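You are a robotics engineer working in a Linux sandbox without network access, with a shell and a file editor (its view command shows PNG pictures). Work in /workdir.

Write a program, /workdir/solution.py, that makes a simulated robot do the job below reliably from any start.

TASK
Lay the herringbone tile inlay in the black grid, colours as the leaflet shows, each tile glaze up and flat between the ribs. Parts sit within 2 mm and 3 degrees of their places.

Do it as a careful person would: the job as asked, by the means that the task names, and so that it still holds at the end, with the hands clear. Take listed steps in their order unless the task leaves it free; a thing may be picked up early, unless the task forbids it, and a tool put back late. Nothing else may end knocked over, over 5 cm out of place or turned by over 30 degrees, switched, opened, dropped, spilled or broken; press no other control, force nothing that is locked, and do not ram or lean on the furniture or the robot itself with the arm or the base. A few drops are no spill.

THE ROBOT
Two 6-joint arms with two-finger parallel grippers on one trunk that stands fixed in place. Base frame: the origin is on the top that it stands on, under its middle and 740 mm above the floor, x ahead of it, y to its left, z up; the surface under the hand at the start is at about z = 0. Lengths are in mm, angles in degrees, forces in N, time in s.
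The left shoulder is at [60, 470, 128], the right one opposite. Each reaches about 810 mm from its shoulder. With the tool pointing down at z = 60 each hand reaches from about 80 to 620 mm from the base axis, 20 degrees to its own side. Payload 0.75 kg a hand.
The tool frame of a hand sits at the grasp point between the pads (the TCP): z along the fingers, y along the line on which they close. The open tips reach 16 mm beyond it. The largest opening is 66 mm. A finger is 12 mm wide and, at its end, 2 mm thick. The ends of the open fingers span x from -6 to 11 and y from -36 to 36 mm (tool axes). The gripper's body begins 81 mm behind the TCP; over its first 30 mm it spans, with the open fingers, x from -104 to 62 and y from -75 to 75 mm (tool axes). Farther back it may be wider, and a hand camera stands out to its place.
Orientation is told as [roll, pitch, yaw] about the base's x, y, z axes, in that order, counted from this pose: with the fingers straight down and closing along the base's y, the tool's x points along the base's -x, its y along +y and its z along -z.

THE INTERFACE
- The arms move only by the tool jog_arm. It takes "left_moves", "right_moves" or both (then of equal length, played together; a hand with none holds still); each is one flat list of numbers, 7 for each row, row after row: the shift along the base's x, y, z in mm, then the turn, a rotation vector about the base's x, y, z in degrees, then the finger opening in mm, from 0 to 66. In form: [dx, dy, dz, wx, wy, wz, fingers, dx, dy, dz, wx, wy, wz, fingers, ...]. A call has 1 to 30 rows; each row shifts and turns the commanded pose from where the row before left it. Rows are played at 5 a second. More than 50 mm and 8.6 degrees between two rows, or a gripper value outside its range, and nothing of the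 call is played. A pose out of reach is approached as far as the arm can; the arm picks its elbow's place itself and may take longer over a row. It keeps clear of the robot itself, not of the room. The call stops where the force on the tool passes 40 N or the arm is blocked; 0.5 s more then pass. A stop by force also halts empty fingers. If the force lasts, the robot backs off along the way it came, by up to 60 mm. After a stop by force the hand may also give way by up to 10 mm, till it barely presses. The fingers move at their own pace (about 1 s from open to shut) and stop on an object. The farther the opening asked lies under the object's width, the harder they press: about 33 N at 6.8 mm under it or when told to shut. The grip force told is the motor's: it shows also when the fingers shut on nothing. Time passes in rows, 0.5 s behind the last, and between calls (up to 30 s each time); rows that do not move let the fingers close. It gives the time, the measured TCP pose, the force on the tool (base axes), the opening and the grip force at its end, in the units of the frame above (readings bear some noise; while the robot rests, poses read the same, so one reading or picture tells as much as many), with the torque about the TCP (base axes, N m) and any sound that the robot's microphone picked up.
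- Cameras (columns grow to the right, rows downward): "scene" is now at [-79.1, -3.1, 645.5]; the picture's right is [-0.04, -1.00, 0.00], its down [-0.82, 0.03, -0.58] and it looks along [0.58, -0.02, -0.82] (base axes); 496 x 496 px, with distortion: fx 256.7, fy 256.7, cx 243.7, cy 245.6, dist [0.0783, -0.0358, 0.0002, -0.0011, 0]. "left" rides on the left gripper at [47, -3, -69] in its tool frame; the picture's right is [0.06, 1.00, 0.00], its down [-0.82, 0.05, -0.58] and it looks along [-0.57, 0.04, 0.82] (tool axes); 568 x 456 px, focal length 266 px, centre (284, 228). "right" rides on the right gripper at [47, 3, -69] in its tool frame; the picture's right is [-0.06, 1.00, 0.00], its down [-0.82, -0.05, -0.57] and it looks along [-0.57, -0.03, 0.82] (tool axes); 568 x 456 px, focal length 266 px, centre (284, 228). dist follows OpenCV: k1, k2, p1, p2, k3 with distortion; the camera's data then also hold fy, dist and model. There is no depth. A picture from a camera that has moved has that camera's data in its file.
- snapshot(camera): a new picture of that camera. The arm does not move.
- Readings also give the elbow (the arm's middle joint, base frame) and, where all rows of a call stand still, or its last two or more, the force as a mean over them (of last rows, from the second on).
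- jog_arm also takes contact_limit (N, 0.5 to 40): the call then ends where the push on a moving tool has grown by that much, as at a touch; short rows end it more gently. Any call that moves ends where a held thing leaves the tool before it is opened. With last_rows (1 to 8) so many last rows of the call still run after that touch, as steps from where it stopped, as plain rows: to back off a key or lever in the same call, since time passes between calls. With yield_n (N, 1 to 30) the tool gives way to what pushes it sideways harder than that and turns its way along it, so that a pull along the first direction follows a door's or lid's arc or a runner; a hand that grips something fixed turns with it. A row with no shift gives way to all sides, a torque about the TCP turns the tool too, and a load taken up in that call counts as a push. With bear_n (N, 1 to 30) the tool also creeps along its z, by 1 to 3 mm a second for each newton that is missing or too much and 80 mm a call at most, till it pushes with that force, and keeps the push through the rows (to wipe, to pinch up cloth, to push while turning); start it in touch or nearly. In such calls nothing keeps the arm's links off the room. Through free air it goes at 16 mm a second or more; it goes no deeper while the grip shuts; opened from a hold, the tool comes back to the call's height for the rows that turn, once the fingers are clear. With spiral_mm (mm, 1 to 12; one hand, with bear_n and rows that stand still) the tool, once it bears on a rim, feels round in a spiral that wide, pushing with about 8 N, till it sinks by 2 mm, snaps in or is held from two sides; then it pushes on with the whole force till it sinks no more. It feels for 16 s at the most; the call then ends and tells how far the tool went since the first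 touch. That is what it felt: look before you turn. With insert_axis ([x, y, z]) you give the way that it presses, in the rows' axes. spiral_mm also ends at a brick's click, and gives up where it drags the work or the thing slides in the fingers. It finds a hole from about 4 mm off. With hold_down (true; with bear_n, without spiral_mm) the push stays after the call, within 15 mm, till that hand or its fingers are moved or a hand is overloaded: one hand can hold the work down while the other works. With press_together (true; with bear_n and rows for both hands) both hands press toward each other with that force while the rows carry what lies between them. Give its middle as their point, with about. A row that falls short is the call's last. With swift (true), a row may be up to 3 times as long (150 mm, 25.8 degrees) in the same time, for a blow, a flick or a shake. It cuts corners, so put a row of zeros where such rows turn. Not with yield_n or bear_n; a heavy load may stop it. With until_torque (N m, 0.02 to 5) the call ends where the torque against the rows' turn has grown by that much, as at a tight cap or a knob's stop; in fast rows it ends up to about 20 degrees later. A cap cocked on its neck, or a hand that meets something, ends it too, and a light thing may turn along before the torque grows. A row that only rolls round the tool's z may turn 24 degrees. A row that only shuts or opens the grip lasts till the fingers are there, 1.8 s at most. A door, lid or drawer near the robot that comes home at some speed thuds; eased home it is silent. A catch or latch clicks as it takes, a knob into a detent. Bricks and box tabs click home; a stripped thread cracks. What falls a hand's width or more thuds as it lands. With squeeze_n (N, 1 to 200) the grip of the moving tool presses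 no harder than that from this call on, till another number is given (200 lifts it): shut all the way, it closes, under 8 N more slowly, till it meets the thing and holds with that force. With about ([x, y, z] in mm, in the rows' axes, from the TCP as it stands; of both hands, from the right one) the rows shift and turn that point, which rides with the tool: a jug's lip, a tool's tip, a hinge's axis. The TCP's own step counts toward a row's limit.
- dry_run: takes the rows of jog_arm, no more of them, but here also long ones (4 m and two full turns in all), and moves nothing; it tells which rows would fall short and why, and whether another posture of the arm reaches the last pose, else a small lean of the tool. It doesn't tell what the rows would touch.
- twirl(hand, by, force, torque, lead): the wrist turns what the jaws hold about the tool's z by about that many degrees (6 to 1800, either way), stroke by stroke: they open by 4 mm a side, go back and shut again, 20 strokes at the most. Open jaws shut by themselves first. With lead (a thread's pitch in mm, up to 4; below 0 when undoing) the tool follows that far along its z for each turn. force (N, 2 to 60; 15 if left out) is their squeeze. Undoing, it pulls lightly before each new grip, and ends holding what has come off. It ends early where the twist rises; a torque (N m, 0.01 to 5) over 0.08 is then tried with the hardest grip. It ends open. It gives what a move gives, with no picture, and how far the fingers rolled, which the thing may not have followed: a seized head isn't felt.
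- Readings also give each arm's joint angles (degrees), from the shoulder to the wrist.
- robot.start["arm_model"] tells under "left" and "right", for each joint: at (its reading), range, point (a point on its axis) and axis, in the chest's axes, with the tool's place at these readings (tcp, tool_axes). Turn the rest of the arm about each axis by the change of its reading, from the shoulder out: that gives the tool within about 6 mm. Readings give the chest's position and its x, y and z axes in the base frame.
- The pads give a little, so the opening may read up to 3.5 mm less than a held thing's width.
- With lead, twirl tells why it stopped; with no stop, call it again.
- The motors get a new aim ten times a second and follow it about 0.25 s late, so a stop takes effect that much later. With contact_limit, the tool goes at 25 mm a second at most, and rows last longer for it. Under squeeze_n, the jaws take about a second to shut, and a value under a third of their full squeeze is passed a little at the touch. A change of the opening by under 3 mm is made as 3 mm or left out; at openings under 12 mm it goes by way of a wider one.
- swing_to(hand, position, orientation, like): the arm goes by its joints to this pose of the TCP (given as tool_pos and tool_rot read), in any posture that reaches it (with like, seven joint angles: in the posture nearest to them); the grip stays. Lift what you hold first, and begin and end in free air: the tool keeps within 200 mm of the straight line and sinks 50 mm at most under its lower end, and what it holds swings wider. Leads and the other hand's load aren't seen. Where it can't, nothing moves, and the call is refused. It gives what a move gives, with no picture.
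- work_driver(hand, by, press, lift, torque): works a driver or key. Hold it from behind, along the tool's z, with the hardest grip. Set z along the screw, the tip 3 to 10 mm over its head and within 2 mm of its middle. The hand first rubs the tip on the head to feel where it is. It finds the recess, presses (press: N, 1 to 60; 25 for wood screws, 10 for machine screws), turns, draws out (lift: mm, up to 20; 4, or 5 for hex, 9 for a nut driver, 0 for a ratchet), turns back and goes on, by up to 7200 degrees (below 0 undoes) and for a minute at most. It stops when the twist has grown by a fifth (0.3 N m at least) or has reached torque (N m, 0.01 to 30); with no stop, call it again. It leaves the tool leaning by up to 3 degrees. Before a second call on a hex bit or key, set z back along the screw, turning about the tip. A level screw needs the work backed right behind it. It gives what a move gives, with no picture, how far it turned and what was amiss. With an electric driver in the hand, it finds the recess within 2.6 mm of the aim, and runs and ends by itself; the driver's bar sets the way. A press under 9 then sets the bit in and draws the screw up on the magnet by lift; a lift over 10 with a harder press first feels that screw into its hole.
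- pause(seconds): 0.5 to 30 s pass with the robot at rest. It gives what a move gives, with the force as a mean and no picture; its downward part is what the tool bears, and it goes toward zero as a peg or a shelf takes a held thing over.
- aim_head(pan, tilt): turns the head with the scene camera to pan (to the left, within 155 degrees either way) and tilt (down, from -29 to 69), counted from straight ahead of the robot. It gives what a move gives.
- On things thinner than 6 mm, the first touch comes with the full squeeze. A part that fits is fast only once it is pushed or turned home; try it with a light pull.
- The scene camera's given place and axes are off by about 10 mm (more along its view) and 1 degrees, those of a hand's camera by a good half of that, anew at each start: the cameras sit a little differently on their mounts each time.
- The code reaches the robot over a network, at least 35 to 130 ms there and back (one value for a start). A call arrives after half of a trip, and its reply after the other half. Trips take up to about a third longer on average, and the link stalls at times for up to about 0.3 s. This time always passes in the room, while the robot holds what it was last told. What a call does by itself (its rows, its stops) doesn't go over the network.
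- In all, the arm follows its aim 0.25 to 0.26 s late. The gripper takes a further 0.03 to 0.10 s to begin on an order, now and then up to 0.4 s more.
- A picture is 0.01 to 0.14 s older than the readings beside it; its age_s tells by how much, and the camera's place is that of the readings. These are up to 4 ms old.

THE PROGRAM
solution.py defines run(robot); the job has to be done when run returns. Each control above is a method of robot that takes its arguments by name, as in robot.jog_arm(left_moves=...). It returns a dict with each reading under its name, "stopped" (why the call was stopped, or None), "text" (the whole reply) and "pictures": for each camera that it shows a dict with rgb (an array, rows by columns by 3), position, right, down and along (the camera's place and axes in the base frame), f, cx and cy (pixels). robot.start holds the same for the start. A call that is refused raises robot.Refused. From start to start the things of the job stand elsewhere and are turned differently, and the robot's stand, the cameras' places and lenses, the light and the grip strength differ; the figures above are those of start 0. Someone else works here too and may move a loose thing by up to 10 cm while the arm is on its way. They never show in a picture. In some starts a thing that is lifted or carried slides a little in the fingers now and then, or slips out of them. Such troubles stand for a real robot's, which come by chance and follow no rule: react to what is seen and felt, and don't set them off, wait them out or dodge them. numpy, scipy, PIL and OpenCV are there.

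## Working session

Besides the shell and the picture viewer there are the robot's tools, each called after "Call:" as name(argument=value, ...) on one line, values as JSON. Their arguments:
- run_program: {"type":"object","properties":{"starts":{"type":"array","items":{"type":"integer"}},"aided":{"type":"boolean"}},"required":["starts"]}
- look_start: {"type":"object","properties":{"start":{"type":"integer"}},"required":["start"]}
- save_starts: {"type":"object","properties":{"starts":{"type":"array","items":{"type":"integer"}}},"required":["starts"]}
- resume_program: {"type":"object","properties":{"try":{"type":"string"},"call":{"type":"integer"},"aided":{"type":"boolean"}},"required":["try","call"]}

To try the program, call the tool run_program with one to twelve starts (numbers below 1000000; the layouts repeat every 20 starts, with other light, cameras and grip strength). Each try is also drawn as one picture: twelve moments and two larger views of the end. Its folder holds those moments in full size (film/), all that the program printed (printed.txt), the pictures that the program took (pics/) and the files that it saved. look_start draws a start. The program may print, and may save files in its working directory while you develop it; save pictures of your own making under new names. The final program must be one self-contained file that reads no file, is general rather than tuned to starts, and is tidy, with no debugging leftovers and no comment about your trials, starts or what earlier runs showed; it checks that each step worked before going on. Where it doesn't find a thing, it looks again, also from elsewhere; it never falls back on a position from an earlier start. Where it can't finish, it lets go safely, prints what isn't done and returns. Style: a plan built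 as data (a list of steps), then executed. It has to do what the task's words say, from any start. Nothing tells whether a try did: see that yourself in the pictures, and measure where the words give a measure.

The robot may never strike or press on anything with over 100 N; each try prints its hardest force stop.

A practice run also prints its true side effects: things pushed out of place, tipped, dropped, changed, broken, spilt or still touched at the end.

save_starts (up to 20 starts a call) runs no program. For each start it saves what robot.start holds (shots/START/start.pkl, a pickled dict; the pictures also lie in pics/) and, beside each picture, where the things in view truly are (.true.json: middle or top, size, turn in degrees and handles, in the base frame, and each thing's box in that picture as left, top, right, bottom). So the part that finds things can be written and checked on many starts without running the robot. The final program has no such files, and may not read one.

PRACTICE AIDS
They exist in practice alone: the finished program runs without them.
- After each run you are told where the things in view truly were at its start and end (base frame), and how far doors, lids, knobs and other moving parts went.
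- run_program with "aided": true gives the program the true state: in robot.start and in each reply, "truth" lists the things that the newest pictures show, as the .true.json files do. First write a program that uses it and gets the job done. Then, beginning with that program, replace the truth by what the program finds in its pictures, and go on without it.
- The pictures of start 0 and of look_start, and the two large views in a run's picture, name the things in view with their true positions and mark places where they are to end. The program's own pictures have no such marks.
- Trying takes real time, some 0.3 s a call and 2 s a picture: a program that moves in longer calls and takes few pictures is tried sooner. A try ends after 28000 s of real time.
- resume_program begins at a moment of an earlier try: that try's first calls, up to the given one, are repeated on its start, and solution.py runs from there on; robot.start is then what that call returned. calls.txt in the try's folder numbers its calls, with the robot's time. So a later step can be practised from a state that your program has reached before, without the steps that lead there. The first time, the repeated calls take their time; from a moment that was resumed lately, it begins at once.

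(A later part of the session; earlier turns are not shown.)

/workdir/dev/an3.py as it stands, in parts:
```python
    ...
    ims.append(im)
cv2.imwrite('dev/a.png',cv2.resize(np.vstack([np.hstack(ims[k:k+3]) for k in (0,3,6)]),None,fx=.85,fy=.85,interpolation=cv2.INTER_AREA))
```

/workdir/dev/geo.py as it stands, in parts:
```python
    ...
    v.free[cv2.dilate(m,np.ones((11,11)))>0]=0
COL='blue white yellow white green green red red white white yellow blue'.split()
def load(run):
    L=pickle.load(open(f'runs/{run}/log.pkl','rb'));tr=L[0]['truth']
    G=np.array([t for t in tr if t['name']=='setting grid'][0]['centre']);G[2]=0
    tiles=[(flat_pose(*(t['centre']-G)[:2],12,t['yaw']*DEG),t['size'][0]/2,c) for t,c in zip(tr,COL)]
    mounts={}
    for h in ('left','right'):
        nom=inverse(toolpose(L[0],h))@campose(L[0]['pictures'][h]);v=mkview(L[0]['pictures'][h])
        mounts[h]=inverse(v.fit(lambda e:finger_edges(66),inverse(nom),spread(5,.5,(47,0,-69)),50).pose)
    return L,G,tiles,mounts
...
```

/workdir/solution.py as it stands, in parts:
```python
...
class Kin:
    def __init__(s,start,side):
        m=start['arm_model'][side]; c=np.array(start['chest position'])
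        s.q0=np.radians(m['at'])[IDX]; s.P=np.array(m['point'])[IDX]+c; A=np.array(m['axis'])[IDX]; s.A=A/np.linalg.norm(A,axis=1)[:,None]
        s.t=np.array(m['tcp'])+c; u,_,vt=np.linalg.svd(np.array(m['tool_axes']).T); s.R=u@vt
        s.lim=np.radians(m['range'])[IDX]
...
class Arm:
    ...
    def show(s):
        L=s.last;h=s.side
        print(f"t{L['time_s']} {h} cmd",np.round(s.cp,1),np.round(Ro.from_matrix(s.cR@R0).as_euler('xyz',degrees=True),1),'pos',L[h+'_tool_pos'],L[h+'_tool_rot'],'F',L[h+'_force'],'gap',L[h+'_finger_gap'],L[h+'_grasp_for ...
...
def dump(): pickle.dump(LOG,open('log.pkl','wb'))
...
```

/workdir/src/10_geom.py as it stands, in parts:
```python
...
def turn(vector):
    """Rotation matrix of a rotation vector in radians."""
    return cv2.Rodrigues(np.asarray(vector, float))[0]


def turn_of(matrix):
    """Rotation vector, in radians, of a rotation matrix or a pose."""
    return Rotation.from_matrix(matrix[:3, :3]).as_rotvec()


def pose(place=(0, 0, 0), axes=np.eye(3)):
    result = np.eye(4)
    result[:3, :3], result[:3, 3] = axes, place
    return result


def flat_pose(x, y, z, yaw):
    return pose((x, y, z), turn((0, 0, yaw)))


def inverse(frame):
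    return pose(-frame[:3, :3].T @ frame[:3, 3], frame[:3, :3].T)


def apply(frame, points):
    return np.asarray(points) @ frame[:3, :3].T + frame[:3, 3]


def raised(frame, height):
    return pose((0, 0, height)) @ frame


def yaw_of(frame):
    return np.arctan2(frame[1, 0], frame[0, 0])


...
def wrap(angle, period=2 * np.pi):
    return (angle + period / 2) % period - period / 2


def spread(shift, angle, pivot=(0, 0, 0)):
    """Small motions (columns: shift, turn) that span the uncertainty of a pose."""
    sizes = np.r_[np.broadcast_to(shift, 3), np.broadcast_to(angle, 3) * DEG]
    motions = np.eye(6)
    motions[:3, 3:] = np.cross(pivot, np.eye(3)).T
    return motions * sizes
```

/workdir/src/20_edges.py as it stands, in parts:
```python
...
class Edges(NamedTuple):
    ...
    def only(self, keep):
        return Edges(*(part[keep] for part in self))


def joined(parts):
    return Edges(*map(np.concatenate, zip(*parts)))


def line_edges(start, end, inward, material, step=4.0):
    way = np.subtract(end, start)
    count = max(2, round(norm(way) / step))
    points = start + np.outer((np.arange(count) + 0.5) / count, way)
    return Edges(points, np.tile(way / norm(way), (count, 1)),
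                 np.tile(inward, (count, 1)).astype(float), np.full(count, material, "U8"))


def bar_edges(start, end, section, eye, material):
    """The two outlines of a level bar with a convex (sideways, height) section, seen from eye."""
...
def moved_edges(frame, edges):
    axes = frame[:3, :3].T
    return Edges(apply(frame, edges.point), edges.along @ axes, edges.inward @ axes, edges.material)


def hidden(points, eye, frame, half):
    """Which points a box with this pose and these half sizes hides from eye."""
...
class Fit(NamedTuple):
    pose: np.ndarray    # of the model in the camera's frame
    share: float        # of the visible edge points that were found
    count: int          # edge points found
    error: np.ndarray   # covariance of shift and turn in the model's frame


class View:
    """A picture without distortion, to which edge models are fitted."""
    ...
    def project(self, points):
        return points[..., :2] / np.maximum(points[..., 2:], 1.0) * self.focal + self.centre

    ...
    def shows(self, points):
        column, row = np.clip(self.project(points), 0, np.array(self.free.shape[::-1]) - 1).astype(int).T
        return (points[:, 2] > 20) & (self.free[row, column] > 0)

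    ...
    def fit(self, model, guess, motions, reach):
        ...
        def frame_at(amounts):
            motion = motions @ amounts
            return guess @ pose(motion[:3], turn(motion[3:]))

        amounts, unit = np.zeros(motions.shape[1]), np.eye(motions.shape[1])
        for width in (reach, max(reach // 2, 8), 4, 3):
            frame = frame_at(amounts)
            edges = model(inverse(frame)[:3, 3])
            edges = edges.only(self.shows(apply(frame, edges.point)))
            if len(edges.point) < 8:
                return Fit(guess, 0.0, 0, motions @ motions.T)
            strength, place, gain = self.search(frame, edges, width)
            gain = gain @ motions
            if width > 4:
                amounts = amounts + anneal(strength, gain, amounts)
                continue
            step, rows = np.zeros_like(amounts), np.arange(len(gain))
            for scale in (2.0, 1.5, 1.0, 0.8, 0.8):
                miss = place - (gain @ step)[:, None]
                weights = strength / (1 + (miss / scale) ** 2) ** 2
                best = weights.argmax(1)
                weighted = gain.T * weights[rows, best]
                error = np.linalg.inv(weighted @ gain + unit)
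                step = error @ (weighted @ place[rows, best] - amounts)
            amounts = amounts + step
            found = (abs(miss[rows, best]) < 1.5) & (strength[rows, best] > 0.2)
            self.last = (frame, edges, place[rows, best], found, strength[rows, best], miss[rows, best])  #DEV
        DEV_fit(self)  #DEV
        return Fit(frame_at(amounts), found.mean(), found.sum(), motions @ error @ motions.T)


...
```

```bash
cd /workdir
cat > src/00_head.py <<'E'
"""Lay a herringbone tile inlay into its setting grid, in the colours that the leaflet shows.

Poses are 4 x 4 matrices. Unless named otherwise they are in the grid's frame, whose origin is on
the table under the grid's middle, with x toward the grid's TOP label and z up. A tile's own origin
is the middle of its glazed face, with x along its length. Lengths are in mm, angles in radians.
"""

from dataclasses import dataclass
from itertools import product
from typing import NamedTuple

import cv2
import numpy as np
from numpy.linalg import norm
from scipy import ndimage
from scipy.spatial.transform import Rotation

DEG = np.pi / 180
UP = np.array([0.0, 0.0, 1.0])
POINTING_DOWN = np.diag([-1.0, 1.0, -1.0])

# The kit. Each letter is a pocket of the grid; the alphabet gives the leaflet's laying order.
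CELLS = ("ABCFF",
         "DBEEI",
         "DGGHI",
         "JJKHL")
PITCH, JOINT = 52.0, 3.0
WIDTH, LENGTH, THICKNESS, GLAZE = 49.0, 101.0, 11.0, 7.6
BOARD_Z, FLOOR_Z, RIM_Z, RIM = 12.0, 17.0, 22.0, 13.8
FIELD = np.array([len(CELLS), len(CELLS[0])]) * PITCH / 2
RIB_SECTION = [(side * y, z) for side in (1, -1) for y, z in ((1.1, FLOOR_Z), (1.1, 19.5), (0.4, 21.2))]
HUES = {"red": (3, 0.5), "yellow": (50, 0.4), "green": (160, 0.4), "blue": (215, 0.5)}

# A finger in the tool's frame, with y counted outward from its pad.
FINGER_TIP = np.array([3.5, 0.0, 16.0])
FINGER_EDGES = (((7.6, 0, 16), (-0.7, 0, 16), (0, 1, 0)),
                ((-2.3, 0.13, 14.4), (-16.24, 4.03, -24), (0, 1, 0)),
                ((8.3, 2.28, 15), (14.17, 14.92, -14), (-1, 0, 0)))
FINGER_OUTLINE = ((8.6, 0, 16), (-1.7, 0, 16), (-30.7, 8, -64), (-20, 60, -64), (20, 60, -50),
                  (18, 23.2, -33), (8.3, 2.28, 15))

# Handling.
OPEN, SHUT, LOOSE = 60.0, 38.0, 52.0    # finger openings: round a tile, on it, just off it
GRIP_DEPTH = 5.0                        # of the finger tips under a tile's face
RELEASE_HEIGHT = 3.0                    # over the pocket's floor; the fingers fit no deeper in a joint
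LOOK_HEIGHT = 40.0                      # over a grip, for looking and carrying
E
cat > src/30_models.py <<'E'


# ---------------------------------------------------------------- the things and their edges

class Trouble(Exception):
    """A step did not go as it should."""


@dataclass(eq=False)
class Tile:
    """A tile where it lies, or a pocket as the tile that belongs in it."""
    colour: str
    length: float
    pose: np.ndarray

    @property
    def half(self):
        return np.array([self.length, WIDTH]) / 2

    def turnings(self):
        """The poses that are all the same to this tile."""
        step = 90 if self.length == WIDTH else 180
        return [self.pose @ flat_pose(0, 0, 0, angle * DEG) for angle in range(0, 360, step)]

    def box(self, margin):
        return self.pose @ pose((0, 0, -THICKNESS / 2)), np.r_[self.half, THICKNESS / 2] + margin

    def edges(self, eye):
        """Outline of the rounded glaze, in the tile's frame; of white only the face stands out."""
        parts = []
        for axis, (half_length, half_width) in zip(np.eye(3), (self.half, self.half[::-1])):
            side = half_width - 0.25
            profile = ([(side, -0.2)] if self.colour == "white" else
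                       [(side - 0.5, 0), (side, -0.5), (side, 0.5 - GLAZE), (side - 0.5, -GLAZE)])
            section = [(sign * y, z) for sign in (1, -1) for y, z in profile]
            end = axis * (half_length - 2)
            parts += bar_edges(-end, end, section, eye, self.colour)
        return joined(parts)

    def __str__(self):
        return f"{'square' if self.length == WIDTH else 'long'} {self.colour} tile"


def cell_middle(row, column):
    return FIELD - (np.array([row, column]) + 0.5) * PITCH


def all_cells():
    return product(range(len(CELLS)), range(len(CELLS[0])))


def make_pockets():
    pockets = {}
    for name in sorted(set("".join(CELLS))):
        middles = np.array([cell_middle(r, c) for r, c in all_cells() if CELLS[r][c] == name])
        yaw = 90 * DEG * (np.ptp(middles[:, 1]) > 0)
        pockets[name] = Tile("", len(middles) * PITCH - JOINT, flat_pose(*middles.mean(0), FLOOR_Z + THICKNESS, yaw))
    return pockets


def grid_edges(eye, laid=(), others=()):
    """Ribs, frame and laid tiles as seen from eye, less what these or other tiles hide."""
    parts = []
    for (row, column), (down, right) in product(all_cells(), ((0, 1), (1, 0))):
        if (row + down, column + right) in all_cells() and CELLS[row][column] != CELLS[row + down][column + right]:
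            middle = np.r_[cell_middle(row + down / 2, column + right / 2), 0]
            end = np.array([right, down, 0]) * (PITCH / 2 - 4)
            parts += bar_edges(middle - end, middle + end, RIB_SECTION, eye, "rib")
    for axis, sign in product((0, 1), (1, -1)):
        out, along = sign * np.eye(3)[axis], np.eye(3)[1 - axis]
        for beyond, inward, material in ((0.2, out, "wall"), (RIM, -out, "rim")):
            middle, end = out * (FIELD[axis] + beyond) + UP * RIM_Z, along * (FIELD[1 - axis] + beyond - 2)
            if (middle - eye) @ out > 0:
                parts.append(line_edges(middle - end, middle + end, inward, material))
    owned = [(None, joined(parts))]
    owned += [(tile, moved_edges(tile.pose, tile.edges(apply(inverse(tile.pose), eye)))) for tile in laid]
    edges = joined([part for _, part in owned])
    keep = norm(edges.point - eye, axis=1) < 2.5 * (eye[2] - FLOOR_Z)
    for tile in (*laid, *others):
        own = np.concatenate([np.full(len(part.point), owner is tile) for owner, part in owned])
        keep &= own | ~hidden(edges.point, eye, *tile.box((2, 2, 0) if tile in laid else 3))
    return edges.only(keep)


def on_finger(points, gap, side):
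    return (np.array(points) + (0, gap / 2, 0)) * (1, side, 1)


def finger_edges(gap):
    return joined([line_edges(*on_finger((start, end), gap, side), np.multiply(inward, (1, side, 1)), "finger", 1.5)
                   for side in (1, -1) for start, end, inward in FINGER_EDGES])


def camera_pose(picture):
    axes = np.array([picture["right"], picture["down"], picture["along"]]).T
    return pose(picture["position"], Rotation.from_matrix(axes).as_matrix())


def hand_view(picture):
    return View(picture["rgb"], picture["f"], (picture["cx"] - 0.5, picture["cy"] - 0.5))
E
cat > src/40_arm.py <<'E'


# ---------------------------------------------------------------- the arms

class Chain:
    """Kinematics of an arm in the base frame."""

    def __init__(self, start, side):
        model, chest = start["arm_model"][side], np.array(start["chest position"])
        self.used = [i for i, axis in enumerate(model["axis"]) if any(axis)]
        self.home = np.radians(model["at"])[self.used]
        self.limits = np.radians(model["range"])[self.used]
        self.points = np.array(model["point"])[self.used] + chest
        self.axes = np.array(model["axis"])[self.used]
        self.tool = pose(model["tcp"] + chest, Rotation.from_matrix(np.transpose(model["tool_axes"])).as_matrix())
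        self.shoulder, elbow, wrist = self.points[[1, 2, 4]]
        self.span = norm(elbow - self.shoulder) + norm(wrist - elbow)
        self.wrist = apply(inverse(self.tool), wrist)

    def forward(self, joints):
        """The tool's pose, and its shift and turn for each joint."""
        frame, points, axes = np.eye(4), [], []
        for point, axis, angle in zip(self.points, self.axes, joints - self.home):
            points.append(apply(frame, point))
            axes.append(frame[:3, :3] @ axis)
            rotation = turn(axis * angle)
            frame = frame @ pose(point - rotation @ point, rotation)
        tool = frame @ self.tool
        return tool, np.c_[np.cross(axes, tool[:3, 3] - points), axes].T

    def solve(self, tool, joints):
        lever = np.repeat([1, norm(self.wrist)], 3)
        for _ in range(60):
            now, gain = self.forward(joints)
            miss = np.r_[tool[:3, 3] - now[:3, 3], turn_of(tool @ inverse(now))] * lever
            if norm(miss) < 0.005:
                break
            gain = gain * lever[:, None]
            step = np.linalg.solve(gain.T @ gain + 10 * np.eye(6), gain.T @ miss)
            joints = joints + step / max(1, abs(step).max() / 0.3)
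        return joints

    def posture(self, tool):
        """Joint angles for a pose with the elbow up and the wrist unflipped; None if out of reach."""
        wrist = apply(tool, self.wrist) - self.shoulder
        if norm(wrist) > self.span - 3:
            return None
        at_home = apply(self.tool, self.wrist) - self.shoulder
        swing = np.arctan2(wrist[1], wrist[0]) - np.arctan2(at_home[1], at_home[0])
        joints = np.r_[self.home[0] + swing * self.axes[0, 2], np.radians([15, 90, 0, 75, 0])]
        joints[5] = yaw_of(inverse(self.forward(joints)[0]) @ tool) * (self.axes[5] @ self.tool[:3, 2])
        joints = wrap(self.solve(tool, joints))
        inside = (joints > self.limits[:, 0] + 3 * DEG) & (joints < self.limits[:, 1] - 3 * DEG)
        return joints if inside.all() else None


class Arm:
    """An arm with its hand camera.

    The joints rest short of their aim by their friction, so each is aimed beyond its goal by a
    lead, which is learnt for either direction from where the joint comes to rest. What the camera
    sees of the grid tells how far the tool truly lies from its reading.
    """

    def __init__(self, robot, side):
        self.robot, self.side = robot, side
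        self.chain = Chain(robot.start, side)
        self.grid = np.eye(4)       # the grid's pose in the base frame
        self.offset = np.eye(4)     # shift of the true tool from its reading, and turn about it
        self.joints = self.chain.home
        self.note(robot.start)
        self.aim, self.opening = self.reading, min(self.gap, 66.0)
        self.leads = np.radians([[-0.15, -0.9, -1.3, -0.1, 0.1, -0.15], [0.15, 0.6, -0.4, 0.1, 0.6, 0.15]])
        picture = robot.start["pictures"][side]
        self.told_mount = inverse(self.reading) @ camera_pose(picture)
        self.mount = self.told_mount

    def note(self, reply):
        angles = Rotation.from_euler("xyz", reply[f"{self.side}_tool_rot"], degrees=True)
        self.reading = pose(reply[f"{self.side}_tool_pos"], angles.as_matrix() @ POINTING_DOWN)
        self.joints = self.chain.solve(self.reading, np.radians(reply[f"{self.side}_joint angles"])[self.chain.used])
        self.gap = reply[f"{self.side}_finger_gap"]

    @property
    def tool(self):
        read = inverse(self.grid) @ self.reading
        return pose(read[:3, 3] + self.offset[:3, 3], self.offset[:3, :3] @ read[:3, :3])

    @property
    def camera(self):
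        return self.tool @ self.mount

    def as_read(self, tool):
        """The reading at which the tool truly has this pose."""
        return self.grid @ pose(tool[:3, 3] - self.offset[:3, 3], self.offset[:3, :3].T @ tool[:3, :3])

    def play(self, aims):
        for first in range(0, len(aims), 30):
            rows, last = [], self.aim
            for aim in aims[first:first + 30]:
                rows += [*(aim - last)[:3, 3], *(turn_of(aim @ inverse(last)) / DEG), self.opening]
                last = aim
            reply = self.robot.jog_arm(**{f"{self.side}_moves": [float(value) for value in rows]})
            self.aim = last
            self.note(reply)
            DEV_call(self, reply)  #DEV
            if reply["stopped"]:
                self.aim = self.reading
                raise Trouble(f"the {self.side} arm stopped: {reply['stopped']}")

    def set_fingers(self, opening):
        self.opening = opening
        self.play([self.aim] * 4)

    def step(self, path, moving=True, learn=True):
        """Go through a list of joint angles; joints that are not `moving` are left at rest."""
        aims, middle, half = [], self.leads.mean(0), (self.leads[1] - self.leads[0]) / 2
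        for before, after in zip([self.joints, *path], path):
            way = np.clip((after - before) / (0.02 * DEG), -1, 1) * moving
            if not aims:
                aims.append(before + middle + 0.8 * half * way)
            aims.append(np.where(moving, after, self.joints) + middle + half * way)
        self.play([self.chain.forward(aim)[0] for aim in aims])
        short = path[-1] - self.joints
        DEV_step(self, path, way, short)  #DEV
        if learn:
            for joint in np.flatnonzero(abs(way) == 1):
                change = np.clip(0.6 * short[joint], -0.5 * DEG, 0.5 * DEG)
                self.leads[:, joint] += change * (np.array([0.3, 1]) if way[joint] > 0 else np.array([1, 0.3]))

    def goal(self, tool):
        joints = self.chain.posture(self.as_read(tool))
        if joints is None:
            raise Trouble(f"the {self.side} arm does not reach {tool[:3, 3].round()}")
        return joints

    def move(self, tool, pace=25.0, learn=True):
        """Go straight to a pose, by about `pace` mm a row, easing in and out."""
        first, last = self.joints, self.goal(tool)
        start, end = self.reading[:3, 3], self.as_read(tool)[:3, 3]
        count = int(1.3 * max(norm(end - start) / pace, norm(last - first) / (5 * DEG))) + 2
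        path = []
        for time in np.arange(1, count + 1) / count:
            part = 0.4 * time + 0.6 * time ** 2 * (3 - 2 * time)
            joints = first + part * (last - first)
            axes = self.chain.forward(joints)[0][:3, :3]
            path.append(self.chain.solve(pose(start + part * (end - start), axes), joints))
        self.step(path, learn=learn)

    def miss(self, tool):
        """How far the ends of a held tile may be from where this pose of the tool would put them."""
        now = self.tool
        return np.hypot(norm((tool - now)[:3, 3]), norm(turn_of(tool @ inverse(now))) * LENGTH / 2)

    def settle(self, tool, tolerance, tries=10):
        """Creep the last millimetres, moving only the joints that are still off."""
        goal = self.goal(tool)
        levers = np.maximum(norm(self.chain.forward(goal)[1][:3], axis=0), LENGTH / 2)
        for count in range(tries):
            if self.miss(tool) < tolerance:
                break
            self.step([goal], moving=abs(goal - self.joints) * levers > 0.4 * tolerance)
        DEV_say(f"settle {count} {self.miss(tool):.2f}")  #DEV

    def look(self):
        """A view from the hand's camera, with the fingers masked out."""
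        picture = self.robot.snapshot(camera=self.side)["pictures"][self.side]
        self.reading = camera_pose(picture) @ inverse(self.told_mount)
        view = hand_view(picture)
        fingers = np.zeros_like(view.free)
        for side in (1, -1):
            outline = apply(inverse(self.mount), on_finger(FINGER_OUTLINE, self.gap, side))
            cv2.fillPoly(fingers, [view.project(outline).astype(np.int32)], 1)
        view.free[cv2.dilate(fingers, np.ones((11, 11))) > 0] = 0
        DEV_view(view, picture, self)  #DEV
        return view

    def calibrate(self, picture):
        """Find the camera's true seat on the hand from the fingers' outlines."""
        fit = hand_view(picture).fit(lambda eye: finger_edges(self.gap), inverse(self.told_mount),
                                     spread(5, 0.5, self.told_mount[:3, 3]), 60)
        if fit.share > 0.8:
            self.mount = inverse(fit.pose)
        return fit.share > 0.8

    def locate(self, view, laid, others, shift, angle):
        """Correct the tool's pose by the grid in view; tells whether the grid was recognised."""
        fit = view.fit(lambda eye: grid_edges(eye, laid, others), inverse(self.camera),
                       spread(shift, angle, self.tool[:3, 3]), int(6 + 7 * shift))
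        if fit.good:
            tool, read = inverse(self.mount @ fit.pose), inverse(self.grid) @ self.reading
            self.offset = pose((tool - read)[:3, 3], tool[:3, :3] @ read[:3, :3].T)
        DEV_say(f"locate {fit.share:.2f} {fit.weakest:.2f} n{fit.count} offset {DEV_p(self.offset)}")  #DEV
        return fit.good

    def find(self, view, tile, others, shift, angle):
        """The pose of a tile near its supposed one, or None."""
        def model(eye):
            edges = tile.edges(eye)
            for other in others:
                frame, half = other.box((1, 1, 0))
                edges = edges.only(~hidden(edges.point, eye, inverse(tile.pose) @ frame, half))
            return edges

        fit = view.fit(model, inverse(self.camera) @ tile.pose, spread(shift, angle), int(8 + 6 * np.max(shift)))
        DEV_say(f"find {tile} {fit.share:.2f} {fit.weakest:.2f} n{fit.count} d {DEV_p(inverse(tile.pose) @ self.camera @ fit.pose)}")  #DEV
        return self.camera @ fit.pose if fit.good else None
E
python3 - <<'E'
s=open('/workdir/src/20_edges.py').read()
s=s.replace('''    count: int          # edge points found
    error: np.ndarray   # covariance of shift and turn in the model's frame
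''','''    weakest: float      # the same share, of the points that fix the worst supported motion
    count: int          # edge points found

    @property
    def good(self):
        return self.count >= 15 and self.share > 0.6 and self.weakest > 0.25
''')
s=s.replace("return Fit(guess, 0.0, 0, motions @ motions.T)","return Fit(guess, 0.0, 0.0, 0)")
s=s.replace('''                error = np.linalg.inv(weighted @ gain + unit)
                step = error @ (weighted @ place[rows, best] - amounts)
''','''                step = np.linalg.solve(weighted @ gain + unit, weighted @ place[rows, best] - amounts)
''')
s=s.replace('''        return Fit(frame_at(amounts), found.mean(), found.sum(), motions @ error @ motions.T)''','''        support = np.linalg.solve(gain.T @ gain + 30 * unit, gain[found].T @ gain[found] + 30 * unit)
        return Fit(frame_at(amounts), found.mean(), np.linalg.eigvals(support).real.min(), found.sum())''')
open('/workdir/src/20_edges.py','w').write(s)
E
cat > dev/hooks.py <<'E'

import pickle, os, time
np.set_printoptions(precision=2, suppress=True, linewidth=200)
DEVLOG = []; DEVTXT = []; DEVN = [0, 0]
def DEV_p(T):
    return '[' + ' '.join('%.1f' % v for v in T[:3, 3]) + ' | ' + ' '.join('%.1f' % v for v in turn_of(T) / DEG) + ']'
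def DEV_say(s): DEVTXT.append(f'c{DEVN[1]} v{DEVN[0]} {s}')
def DEV_call(arm, reply):
    h = arm.side
    DEVLOG.append(dict(k='call', n=DEVN[1], side=h, aim=arm.aim, reading=arm.reading, q=arm.joints, gap=arm.gap, F=reply[h + '_force'], grip=reply[h + '_grasp_force'], t=reply['time_s']))
    extra = [l for l in reply['text'].split('\n') if not l.startswith(('left', 'right', 'time_s', 'chest', 'head'))]
    if extra or reply['stopped']: DEV_say(f"TEXT {extra} {reply['stopped']}")
def DEV_step(arm, path, way, short):
    DEVLOG[-1].update(goal=path[-1], way=way, short=short, leads=arm.leads.copy(), rows=len(path))
def DEV_view(view, picture, arm):
    DEVN[0] += 1; view.n = DEVN[0]; view.im = np.ascontiguousarray(np.clip(view.rgb, 0, 255).astype('uint8')[..., ::-1])
    DEVLOG.append(dict(k='view', n=view.n, call=DEVN[1], side=arm and arm.side, tool=arm and arm.tool, mount=arm and arm.mount, gap=arm and arm.gap, truth=DEVTRUTH[0],
                       pic={k: (cv2.imencode('.png', v)[1] if k == 'rgb' else v) for k, v in picture.items()}))
    view.log = DEVLOG[-1]; view.log['fits'] = []
def DEV_fit(v):
    if not hasattr(v, 'log'): return
    frame, edges, place, found, st, miss = v.last
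    v.log['fits'].append((v.project(apply(frame, edges.point)).astype('f4'), found, frame))
DEVTRUTH = [None]
class DEVRobot:
    def __init__(s, r): s.r = r; s.start = r.start; s.Refused = r.Refused
    def __getattr__(s, k):
        def f(**kw):
            out = getattr(s.r, k)(**kw); DEVN[1] += 1; DEVTRUTH[0] = out.get('truth'); return out
        return f
def DEV_dump():
    pickle.dump(DEVLOG, open('log.pkl', 'wb')); open('log.txt', 'w').write('\n'.join(DEVTXT) + '\n')
_run = run
def run(robot):
    t = time.time()
    try: _run(DEVRobot(robot))
    finally: DEV_say('real time %.0f' % (time.time() - t)); DEV_dump()
E
cat > dev/trial1.py <<'E'

def grip_pose(lean, shift=0.0, depth=GRIP_DEPTH):
    return pose((shift, 0, -depth), turn((0, -lean, 0)) @ POINTING_DOWN) @ pose(-FINGER_TIP)
COL='blue white yellow white green green red red white white yellow blue'.split()
def run(robot):
    tr=robot.start['truth']
    G=np.array([t for t in tr if t['name']=='setting grid'][0]['centre']);G[2]=0
    tiles=[Tile(c,t['size'][0],flat_pose(*(t['centre']-G)[:2],23,t['yaw']*DEG)) for t,c in zip(tr,COL)]
    pockets=make_pockets()
    for p,c in zip(pockets.values(),'blue white yellow green green white red white red white yellow blue'.split()): p.colour=c
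    arms={h:Arm(robot,h) for h in ('left','right')}
    park={h:pose(np.array([200,s*470,220])-G,POINTING_DOWN) for h,s in (('left',1),('right',-1))}
    for h,a in arms.items():
        a.grid=pose(G); assert a.calibrate(robot.start['pictures'][h]); a.opening=OPEN
        a.move(park[h])
    for h,a in arms.items():
        s=1 if h=='left' else -1
        a.move(pose((-80,s*100,110),POINTING_DOWN)); assert a.locate(a.look(),[],[],6,2); a.move(park[h])
    laid=[];prev=None
    for name,p in pockets.items():
        best=None
        for (h,a),t,lean in product(arms.items(),[t for t in tiles if t.colour==p.colour],(0,8,15,22,30)):
            g=grip_pose(lean*DEG)
            for A,B in product(t.turnings(),p.turnings()):
                W=[a.as_read(raised(X@g,LOOK_HEIGHT)) for X in (A,B)]
                if max(norm(apply(w,a.chain.wrist)-a.chain.shoulder) for w in W)>a.chain.span-10: continue
                q=[a.chain.posture(w) for w in W]
                if any(x is None for x in q): continue
                cost=lean+(abs(q[0][5])+abs(q[1][5]))/DEG/30+norm((A-B)[:3,3])/30
                if best is None or cost<best[0]: best=(cost,a,t,g,A,B,lean)
        _,a,t,g,A,B,lean=best
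        DEV_say(f'==== {name} {t} {a.side} lean {lean}')
        if prev is not None and prev is not a: prev.move(park[prev.side])
        prev=a; tiles.remove(t); t.pose=A; a.opening=OPEN
        a.move(raised(t.pose@g,LOOK_HEIGHT))
        t.pose=a.find(a.look(),t,[],(6,6,3),(1,1,4))
        a.move(raised(t.pose@g,12),8); a.settle(raised(t.pose@g,12),1.5)
        t.pose=a.find(a.look(),t,[],1.5,1)
        a.move(t.pose@g,4); a.settle(t.pose@g,.8)
        X=a.find(a.look(),t,[],1.5,1); DEV_say('pregrip '+DEV_p(g@inverse(a.tool)@X))
        a.set_fingers(SHUT); DEV_say(f'gap {a.gap} {DEVLOG[-1]["grip"]}')
        hold=inverse(g)
        def held(v):
            nonlocal hold
            t.pose=a.tool@hold; X=a.find(v,t,[],2,2)
            if X is not None: t.pose=X; hold=inverse(a.tool)@X
            DEV_say(f'hold {DEV_p(g@hold)} gap {a.gap}')
        a.move(raised(t.pose@g,LOOK_HEIGHT),10); held(a.look())
        for hgt,tol,sg in ((30,None,3),(14,.8,1),(RELEASE_HEIGHT,None,1)):
            T=raised(B,hgt)@inverse(hold)
            a.move(T,25 if hgt==30 else 3,learn=hgt>10)
            if tol: a.settle(T,tol)
            v=a.look(); held(v); a.locate(v,laid,[t],sg,sg*.4); DEV_say(f'at {hgt}: {DEV_p(inverse(B)@a.tool@hold)}')
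            if tol: a.settle(raised(B,hgt)@inverse(hold),tol)
        a.set_fingers(LOOSE); DEV_say(f'gap {a.gap}')
        a.move(raised(T,LOOK_HEIGHT),6,learn=False)
        t.pose=B; v=a.look(); a.locate(v,laid,[t],1.5,.5); X=a.find(v,t,laid,2,2)
        if X is not None: t.pose=X
        laid.append(t)
    prev.move(park[prev.side])
E
cat > dev/build.sh <<'E'
#!/bin/bash
# build.sh [extra.py] : dev build with hooks ; build.sh final
cd /workdir
if [ "$1" = final ]; then cat src/*.py | grep -v '#DEV$' > solution.py; else cat src/*.py $1 dev/hooks.py > solution.py; fi
python3 -m py_compile solution.py
E
cat > dev/show.py <<'E'
import sys,pickle,cv2,numpy as np
# show.py run scale cols view numbers
L={e['n']:e for e in pickle.load(open('runs/'+sys.argv[1]+'/log.pkl','rb')) if e['k']=='view'}
sc=float(sys.argv[2]);cols=int(sys.argv[3]);ims=[]
for n in sys.argv[4:]:
    e=L[int(n.rstrip('r'))];im=cv2.imdecode(e['pic']['rgb'],1)[...,::-1].copy()
    if e['side'] is None: im=cv2.resize(im,(568,568))[56:512].copy()
    elif not n.endswith('r'):
      for px,found,_ in e['fits']:
        for a,f in zip(px,found): cv2.circle(im,tuple(np.round(a*8).astype(int).tolist()),8,(0,255,0) if f else (255,0,255),-1,cv2.LINE_AA,3)
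    cv2.putText(im,n,(4,450),0,.7,(0,255,255),2);ims.append(im)
while len(ims)%cols: ims.append(ims[0]*0)
m=np.vstack([np.hstack(ims[k:k+cols]) for k in range(0,len(ims),cols)]); cv2.imwrite('dev/a.png',cv2.resize(m,None,fx=sc,fy=sc,interpolation=cv2.INTER_AREA if sc<1 else cv2.INTER_CUBIC))
E
chmod +x dev/build.sh; dev/build.sh dev/trial1.py
```

```text
(no output)
```

Call:
run_program(starts=[0], aided=true)

```text
start 0: the program crashed; ended at 49 s after 13 calls; force stops 0; side effects: none; picture: runs/007_start0/film.png
truly, at the start (base frame, mm): square inlay tile middle [435.0, 322.0, 18.0], turned -90.0 degrees; long inlay tile middle [416.0, 210.0, 18.0], turned -90.0 degrees; square inlay tile middle [344.0, -376.0, 18.0], turned -5.0 degrees; long inlay tile middle [497.0, -270.0, 18.0], turned -90.0 degrees; long inlay tile middle [254.0, -270.0, 18.0], turned -90.0 degrees; long inlay tile middle [335.0, 210.0, 18.0], turned -90.0 degrees; long inlay tile middle [335.0, -270.0, 18.0], turned -90.0 degrees; long inlay tile middle [254.0, 210.0, 18.0], turned -90.0 degrees; long inlay tile middle [497.0, 210.0, 18.0], turned -90.0 degrees; long inlay tile middle [416.0, -270.0, 18.0], turned -90.0 degrees; square inlay tile middle [335.0, 322.0, 18.0], turned -90.0 degrees; square inlay tile middle [435.0, -401.0, 18.0], turned 119.0 degrees; setting grid middle [385.0, -30.0, 17.0], turned -90.0 degrees; tile work board middle [375.0, -30.0, 10.0], turned -90.0 degrees; inlay leaflet middle [655.0, -30.0, 133.0], turned -90.0 degrees; drop cloth middle [478.0, -590.0, 25.0], its own corners [[558.0, -687.0, 7.0], [511.0, -593.0, 1.0], [560.0, -512.0, 40.0], [396.0, -586.0, 3.0]], 16% lying open
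truly, at the end (base frame, mm): square inlay tile middle [492.0, 314.0, 18.0], turned -91.0 degrees; long inlay tile middle [416.0, 210.0, 18.0], turned -90.0 degrees; square inlay tile middle [344.0, -376.0, 18.0], turned -5.0 degrees; long inlay tile middle [497.0, -270.0, 18.0], turned -90.0 degrees; long inlay tile middle [254.0, -270.0, 18.0], turned -90.0 degrees; long inlay tile middle [335.0, 210.0, 18.0], turned -90.0 degrees; long inlay tile middle [335.0, -270.0, 18.0], turned -90.0 degrees; long inlay tile middle [254.0, 210.0, 18.0], turned -90.0 degrees; long inlay tile middle [497.0, 210.0, 18.0], turned -90.0 degrees; long inlay tile middle [416.0, -270.0, 18.0], turned -90.0 degrees; square inlay tile middle [335.0, 322.0, 18.0], turned -90.0 degrees; square inlay tile middle [435.0, -401.0, 18.0], turned 119.0 degrees; setting grid middle [385.0, -30.0, 17.0], turned -90.0 degrees; drop cloth middle [478.0, -590.0, 25.0], its own corners [[558.0, -687.0, 7.0], [511.0, -593.0, 1.0], [560.0, -512.0, 40.0], [396.0, -586.0, 3.0]], 16% lying open; tile work board middle [375.0, -30.0, 10.0], turned -90.0 degrees; inlay leaflet middle [655.0, -30.0, 133.0], turned -90.0 degrees
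Traceback (most recent call last):
  File "solution.py", line 680, in run
    try: _run(DEVRobot(robot))
         ~~~~^^^^^^^^^^^^^^^^^
  File "solution.py", line 621, in run
    a.move(raised(t.pose@g,12),8); a.settle(raised(t.pose@g,12),1.5)
                  ~~~~~~^~
ValueError: matmul: Input operand 0 does not have enough dimensions (has 0, gufunc core with signature (n?,k),(k,m?)->(n?,m?) requires 1)
```

```bash
cd /workdir && python3 - <<'E'
s=open('dev/trial1.py').read()
s=s.replace('''        t.pose=a.find(a.look(),t,[],(6,6,3),(1,1,4))
''','''        X=a.find(a.look(),t,[],(6,6,3),(1,1,4))
        if X is None:
            u=min([u for u in robot.snapshot(camera='scene')['truth']+robot.snapshot(camera=a.side)['truth'] if u.get('size',[0])[0]==t.length and all(norm(u['centre']-G-o.pose[:3,3])>15 for o in tiles+laid)],key=lambda u:norm(u['centre']-G-t.pose[:3,3]))
            t.pose=flat_pose(*(u['centre']-G)[:2],23,u['yaw']*DEG); t.pose=max(t.turnings(),key=lambda T:T[:3,0]@A[:3,0])
            a.move(raised(t.pose@g,LOOK_HEIGHT)); X=a.find(a.look(),t,[],(6,6,3),(1,1,4))
        t.pose=X
''')
open('dev/trial1.py','w').write(s)
E
dev/build.sh dev/trial1.py
```

```text
(no output)
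```

Call:
run_program(starts=[0], aided=true)

```text
start 0: the program crashed; ended at 267 s after 182 calls; force stops 0; side effects: none; picture: runs/008_start0/film.png
truly, at the start (base frame, mm): square inlay tile middle [435.0, 322.0, 18.0], turned -90.0 degrees; long inlay tile middle [416.0, 210.0, 18.0], turned -90.0 degrees; square inlay tile middle [344.0, -376.0, 18.0], turned -5.0 degrees; long inlay tile middle [497.0, -270.0, 18.0], turned -90.0 degrees; long inlay tile middle [254.0, -270.0, 18.0], turned -90.0 degrees; long inlay tile middle [335.0, 210.0, 18.0], turned -90.0 degrees; long inlay tile middle [335.0, -270.0, 18.0], turned -90.0 degrees; long inlay tile middle [254.0, 210.0, 18.0], turned -90.0 degrees; long inlay tile middle [497.0, 210.0, 18.0], turned -90.0 degrees; long inlay tile middle [416.0, -270.0, 18.0], turned -90.0 degrees; square inlay tile middle [335.0, 322.0, 18.0], turned -90.0 degrees; square inlay tile middle [435.0, -401.0, 18.0], turned 119.0 degrees; setting grid middle [385.0, -30.0, 17.0], turned -90.0 degrees; tile work board middle [375.0, -30.0, 10.0], turned -90.0 degrees; inlay leaflet middle [655.0, -30.0, 133.0], turned -90.0 degrees; drop cloth middle [478.0, -590.0, 25.0], its own corners [[558.0, -687.0, 7.0], [511.0, -593.0, 1.0], [560.0, -512.0, 40.0], [396.0, -586.0, 3.0]], 16% lying open
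truly, at the end (base frame, mm): square inlay tile middle [463.0, 74.0, 23.0], turned 180.0 degrees; long inlay tile middle [438.0, 21.0, 23.0], turned 0.0 degrees; square inlay tile middle [464.0, -30.0, 23.0], turned 90.0 degrees; long inlay tile middle [497.0, -270.0, 18.0], turned -90.0 degrees; long inlay tile middle [254.0, -270.0, 18.0], turned -90.0 degrees; long inlay tile middle [343.0, 186.0, 18.0], turned -71.0 degrees; long inlay tile middle [335.0, -270.0, 18.0], turned -90.0 degrees; long inlay tile middle [254.0, 210.0, 18.0], turned -90.0 degrees; long inlay tile middle [497.0, 210.0, 18.0], turned -90.0 degrees; long inlay tile middle [416.0, -270.0, 18.0], turned -90.0 degrees; square inlay tile middle [335.0, 322.0, 18.0], turned -90.0 degrees; square inlay tile middle [435.0, -401.0, 18.0], turned 119.0 degrees; setting grid middle [385.0, -30.0, 17.0], turned -90.0 degrees; tile work board middle [375.0, -30.0, 10.0], turned -90.0 degrees; inlay leaflet middle [655.0, -30.0, 133.0], turned -90.0 degrees; drop cloth middle [478.0, -590.0, 25.0], its own corners [[558.0, -687.0, 7.0], [511.0, -593.0, 1.0], [560.0, -512.0, 40.0], [396.0, -586.0, 3.0]], 16% lying open
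Traceback (most recent call last):
  File "solution.py", line 685, in run
    try: _run(DEVRobot(robot))
         ~~~~^^^^^^^^^^^^^^^^^
  File "solution.py", line 640, in run
    a.move(T,25 if hgt==30 else 3,learn=hgt>10)
    ~~~~~~^^^^^^^^^^^^^^^^^^^^^^^^^^^^^^^^^^^^^
  File "solution.py", line 525, in move
    self.step(path, learn=learn)
    ~~~~~~~~~^^^^^^^^^^^^^^^^^^^
  File "solution.py", line 500, in step
    self.play([self.chain.forward(aim)[0] for aim in aims])
    ~~~~~~~~~^^^^^^^^^^^^^^^^^^^^^^^^^^^^^^^^^^^^^^^^^^^^^^
  File "solution.py", line 486, in play
    raise Trouble(f"the {self.side} arm stopped: {reply['stopped']}")
<run_path>.Trouble: the left arm stopped: stopped in row 12 (left hand): the held thing left the tool; the commanded pose is now the measured one
```

```bash
cd /workdir; head -75 runs/008_start0/log.txt | cut -c1-170; tail -3 runs/008_start0/log.txt
```

```text
c6 v1 locate 0.91 0.61 n403 offset [1.6 0.6 -1.7 | 1.9 -1.5 -3.4]
c10 v2 locate 0.88 0.63 n413 offset [-3.3 2.1 1.8 | 1.4 0.5 -2.4]
c11 v2 ==== A square blue tile left lean 0
c13 v3 find square blue tile 0.93 0.84 n41 d [3.8 -0.8 -2.3 | 0.0 0.3 0.5]
c20 v3 settle 6 0.81
c21 v4 find square blue tile 1.00 1.00 n44 d [-1.0 0.4 0.6 | 0.1 -0.4 0.3]
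c25 v4 settle 3 0.38
c26 v5 find square blue tile 1.00 1.00 n44 d [-0.1 0.2 -0.1 | 0.1 -0.1 0.2]
c26 v5 pregrip [-0.0 0.1 -0.7 | 0.1 -0.2 0.3]
c27 v5 gap 47.4 32.1
c29 v6 find square blue tile 1.00 1.00 n35 d [-0.2 0.1 -0.6 | 0.0 -0.2 0.2]
c29 v6 hold [-0.2 0.1 -0.6 | 0.0 -0.2 0.2] gap 47.4
c31 v7 find square blue tile 0.64 0.43 n21 d [1.5 -0.5 -1.0 | -0.0 0.5 -0.6]
c31 v7 hold [1.3 -0.4 -1.6 | 0.0 0.3 -0.4] gap 47.4
c31 v7 locate 0.86 0.31 n216 offset [0.3 0.3 -2.2 | 2.0 -1.1 -3.0]
c31 v7 at 30: [1.4 -3.5 19.9 | -1.8 1.3 0.7]
c42 v7 settle 9 0.65
c43 v8 find square blue tile 0.86 0.61 n30 d [-2.6 0.3 0.8 | -1.2 -1.8 0.3]
c43 v8 hold [-1.2 -0.1 -0.8 | -1.2 -1.5 -0.1] gap 47.4
c43 v8 locate 0.82 0.38 n161 offset [0.0 -0.1 -2.4 | 2.0 -1.2 -3.0]
c43 v8 at 14: [-2.9 0.2 14.8 | -1.1 -2.0 -0.3]
c53 v8 settle 9 0.91
c55 v9 find square blue tile 0.80 0.63 n28 d [-0.2 0.1 0.4 | -0.5 -1.1 0.1]
c55 v9 hold [-1.4 -0.1 -0.4 | -1.7 -2.6 -0.0] gap 47.4
c55 v9 locate 0.92 0.84 n158 offset [0.5 -0.1 -1.2 | 2.4 -1.2 -3.3]
c55 v9 at 3.0: [-0.2 0.9 4.5 | -0.5 -1.0 -0.5]
c56 v9 gap 51.5
c58 v10 locate 0.87 0.74 n350 offset [1.0 -0.2 -2.1 | 2.1 -1.0 -3.0]
c58 v10 find square blue tile 0.84 0.63 n37 d [-2.0 0.1 3.1 | -0.1 -0.7 -0.5]
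c58 v10 ==== B long white tile left lean 8
c60 v11 find long white tile 0.11 0.00 n8 d [15.8 0.4 4.2 | -0.0 -0.4 0.1]
c64 v12 find long white tile 1.00 1.00 n56 d [0.7 2.2 -0.8 | 0.2 -0.1 1.2]
c71 v12 settle 6 1.37
c72 v13 find long white tile 1.00 1.00 n56 d [-0.1 0.2 -0.1 | 0.1 -0.0 0.1]
c75 v13 settle 2 0.58
c76 v14 find long white tile 1.00 1.00 n56 d [0.2 -0.0 0.1 | 0.1 -0.0 0.0]
c76 v14 pregrip [1.1 -0.3 -0.4 | 0.0 0.2 0.5]
c77 v14 gap 47.7 32.7
c79 v15 find long white tile 0.79 0.43 n37 d [0.4 0.0 -0.5 | 0.1 0.3 0.3]
c79 v15 hold [0.4 0.0 -0.5 | 0.1 0.3 0.3] gap 47.7
c82 v16 find long white tile 1.00 1.00 n47 d [0.1 0.0 0.0 | 0.0 0.1 -0.0]
c82 v16 hold [0.5 0.0 -0.5 | 0.2 0.4 0.3] gap 47.7
c82 v16 locate 0.93 0.78 n71 offset [0.6 -1.8 -1.4 | 3.1 -1.9 -2.6]
c82 v16 at 30: [-1.4 -4.8 27.0 | 0.4 -2.6 0.3]
c93 v16 settle 9 1.80
c94 v17 find long white tile 1.00 1.00 n47 d [-0.0 0.0 0.1 | -0.2 0.5 -0.0]
c94 v17 hold [0.5 0.0 -0.4 | 0.0 0.9 0.3] gap 47.7
c94 v17 locate 0.84 0.71 n59 offset [0.3 -2.0 -1.4 | 3.0 -1.7 -2.5]
c94 v17 at 14: [1.4 -0.2 14.8 | -0.3 0.4 0.1]
c104 v17 settle 9 2.26
c106 v18 find long white tile 1.00 1.00 n47 d [-0.1 0.0 0.0 | -0.0 -0.1 0.0]
c106 v18 hold [0.4 0.1 -0.4 | -0.0 0.8 0.3] gap 47.7
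c106 v18 locate 0.75 0.61 n41 offset [0.1 -1.4 -0.4 | 3.1 -1.6 -2.5]
c106 v18 at 3.0: [0.4 -2.4 3.8 | -0.5 -0.6 -0.1]
c107 v18 gap 51.8
c109 v19 locate 0.79 0.66 n121 offset [-0.3 -1.8 -1.8 | 3.0 -2.1 -2.4]
c109 v19 find long white tile 0.98 0.96 n53 d [-0.4 -1.8 0.8 | 0.7 -0.0 0.5]
c109 v19 ==== C square yellow tile right lean 15
c113 v20 find square yellow tile 0.89 0.68 n39 d [-2.5 0.6 0.7 | -0.2 0.2 -0.3]
c118 v20 settle 4 0.83
c119 v21 find square yellow tile 0.86 0.61 n38 d [0.2 0.2 -0.1 | -0.2 0.2 0.1]
c126 v21 settle 6 0.29
c127 v22 find square yellow tile 0.66 0.45 n29 d [0.5 0.1 0.1 | -0.1 0.0 0.0]
c127 v22 pregrip [0.3 0.4 0.1 | -0.1 0.1 -0.1]
c128 v22 gap 47.4 31.6
c130 v23 find square yellow tile 0.75 0.55 n24 d [-0.1 0.0 -0.1 | -0.2 0.1 -0.0]
c130 v23 hold [-0.1 0.0 -0.1 | -0.2 0.1 -0.0] gap 47.4
c133 v24 find square yellow tile 0.94 0.71 n30 d [0.1 0.0 -0.3 | -0.2 0.2 -0.2]
c133 v24 hold [0.0 0.1 -0.4 | -0.4 0.4 -0.2] gap 47.4
c133 v24 locate 0.79 0.52 n143 offset [-0.3 3.0 2.7 | 1.8 0.3 -2.1]
c133 v24 at 30: [-2.8 -0.6 17.1 | 1.6 0.4 -0.1]
c144 v24 settle 9 0.91
c145 v25 find square yellow tile 0.94 0.71 n30 d [-0.1 -0.1 0.2 | -0.1 0.4 -0.0]
c145 v25 hold [-0.1 -0.0 -0.3 | -0.5 0.8 -0.3] gap 47.4
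c145 v25 locate 0.80 0.67 n131 offset [-0.2 2.9 2.7 | 1.9 0.4 -2.1]
c181 v31 hold [1.3 0.0 -0.6 | 0.6 -0.2 0.2] gap 47.7
c182 v31 TEXT ['stopped in row 12 (left hand): the held thing left the tool; the commanded pose is now the measured one'] stopped in row 12 (left hand): the held thing left the tool; the commanded pose is now the measured one
c182 v31 real time 236
```

```bash
cd /workdir && tail -14 runs/008_start0/log.txt | cut -c1-130; cat > dev/steps.py <<'E'
import sys,pickle,numpy as np
np.set_printoptions(precision=2,suppress=True,linewidth=200,floatmode='fixed',sign=' ')
for e in pickle.load(open('runs/'+sys.argv[1]+'/log.pkl','rb')):
    if e['k']=='call' and 'way' in e and int(sys.argv[2])<=e['n']<=int(sys.argv[3]):
        print(e['n'],e['rows'],'%.1f'%e['t'],''.join('-0+'[int(np.sign(w))+1] for w in e['way']),np.degrees(e['short']),np.degrees(e['leads'][:,:3].T.ravel()),'el%.0f'%np.degrees(e['q'][2]))
E
python3 dev/steps.py 008_start0 78 106; python3 dev/show.py 008_start0 0.9 3 7 9 10 17 18 22
```

```text
c157 v27 locate 0.86 0.70 n209 offset [-0.4 2.5 2.2 | 2.0 0.4 -2.0]
c157 v27 find square yellow tile 0.64 0.51 n28 d [0.1 -0.2 -0.7 | 0.0 -0.9 -0.2]
c157 v27 ==== D long green tile left lean 0
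c161 v28 find long green tile 1.00 1.00 n56 d [2.3 0.3 -0.6 | 0.3 0.6 1.5]
c168 v28 settle 6 0.73
c169 v29 find long green tile 1.00 1.00 n56 d [0.6 -0.7 -0.0 | 0.4 0.2 0.1]
c177 v29 settle 7 0.53
c178 v30 find long green tile 1.00 1.00 n56 d [0.4 -0.4 -0.1 | 0.3 0.1 0.1]
c178 v30 pregrip [0.3 -0.9 -0.7 | 0.3 0.3 0.1]
c179 v30 gap 47.7 32.8
c181 v31 find long green tile 0.98 0.95 n46 d [1.3 0.0 -0.6 | 0.6 -0.2 0.2]
c181 v31 hold [1.3 0.0 -0.6 | 0.6 -0.2 0.2] gap 47.7
c182 v31 TEXT ['stopped in row 12 (left hand): the held thing left the tool; the commanded pose is now the measured one'] stopped 
c182 v31 real time 236
78 7 123.0 +---++ [ 0.03  0.03  0.11 -0.27  0.10  0.26] [ 0.46  0.82 -1.43  0.40  0.07  0.92] el98
81 39 132.3 ++--++ [-0.71  1.23 -3.24  1.27  3.53 -1.18] [ 0.46  0.82 -1.41  0.40  0.14  0.94] el47
83 8 134.8 -+++-- [-0.64  0.62 -3.11  1.35  3.67 -1.06] [ 0.33  0.40 -1.26  0.90 -0.36  0.79] el51
84 1 135.9 -+-++- [-0.19  0.67 -3.37  0.38  3.58 -0.12] [-0.05  0.28 -1.15  1.28 -0.51  0.29] el51
85 1 136.8 -+-++0 [ 0.02  0.18 -2.51  0.03  2.68 -0.33] [-0.16  0.25 -1.03  1.68 -1.01  0.14] el50
86 1 137.8 0+-0+0 [-0.02 -0.11 -1.79  0.23  2.14 -0.39] [-0.15  0.25 -0.99  1.79 -1.51 -0.01] el50
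87 1 138.8 0--++- [ 0.02 -0.01  0.37  0.16  0.41  0.11] [-0.15  0.25 -1.01  1.72 -2.01 -0.16] el47
88 1 139.7 00+++0 [-0.01  0.19 -1.46  0.12  0.61 -0.16] [-0.15  0.25 -1.02  1.72 -1.79 -0.10] el49
89 1 140.8 0+-++0 [-0.05 -0.31 -0.72  0.08  0.44 -0.37] [-0.15  0.25 -1.02  1.72 -1.94 -0.60] el49
90 1 141.8 ---0+- [ 0.09  0.65 -0.47  0.21  0.21 -0.15] [-0.15  0.25 -1.08  1.53 -2.37 -0.73] el48
91 1 142.7 ++-++0 [-0.11 -0.17 -0.33  0.02  0.34 -0.47] [-0.09  0.27 -0.68  1.65 -2.66 -0.81] el48
92 1 143.7 ---0+- [-0.04  0.36 -0.11  0.40  0.21  0.09] [-0.11  0.20 -0.71  1.55 -2.86 -0.87] el48
93 1 144.7 -+-++0 [ 0.08 -0.21  0.45  0.15 -0.12 -0.05] [-0.14  0.20 -0.50  1.61 -2.93 -0.89] el47
95 1 145.8 +-+--0 [-0.08 -0.32 -0.53  0.50  1.82  0.14] [-0.09  0.21 -0.54  1.49 -2.66 -0.81] el49
96 1 146.8 ---++0 [ 0.10  0.21  0.02 -0.26 -0.09 -0.09] [-0.11  0.16 -0.73  1.43 -2.75 -1.13] el48
97 1 147.8 ++0--0 [ 0.09  0.27 -0.70  0.10  2.00 -0.35] [-0.05  0.18 -0.60  1.47 -2.74 -1.13] el49
98 1 148.8 ++-++0 [ 0.08  0.05 -0.33 -0.21  0.04 -0.36] [-0.03  0.24 -0.55  1.63 -2.74 -1.13] el49
99 1 149.9 ++--00 [-0.01 -0.52  0.84  0.10  0.03 -0.34] [-0.02  0.28 -0.55  1.66 -2.94 -1.19] el47
100 1 150.9 0-++00 [-0.12 -0.09 -0.31  0.16  0.01 -0.64] [-0.02  0.28 -0.64  1.35 -2.44 -1.04] el49
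101 1 151.9 ---+0- [-0.08  0.17  0.29 -0.11  0.15 -0.06] [-0.02  0.28 -0.69  1.33 -2.50 -1.22] el48
102 1 152.8 -++-+0 [-0.12  0.13 -1.25  0.09  0.12 -0.30] [-0.07  0.27 -0.59  1.36 -2.32 -1.17] el49
103 1 153.8 -+-0+0 [-0.13  0.16 -1.32  0.01  0.10 -0.30] [-0.14  0.24 -0.56  1.44 -2.47 -1.67] el50
104 1 154.8 -+-0+0 [ 0.18 -0.01  0.04 -0.02 -0.37 -0.38] [-0.22  0.22 -0.53  1.54 -2.97 -1.82] el48
105 6 156.7 +++--- [-0.18 -0.03 -0.08  0.24  0.95 -0.17] [-0.11  0.25 -0.54  1.53 -2.95 -1.81] el50
```

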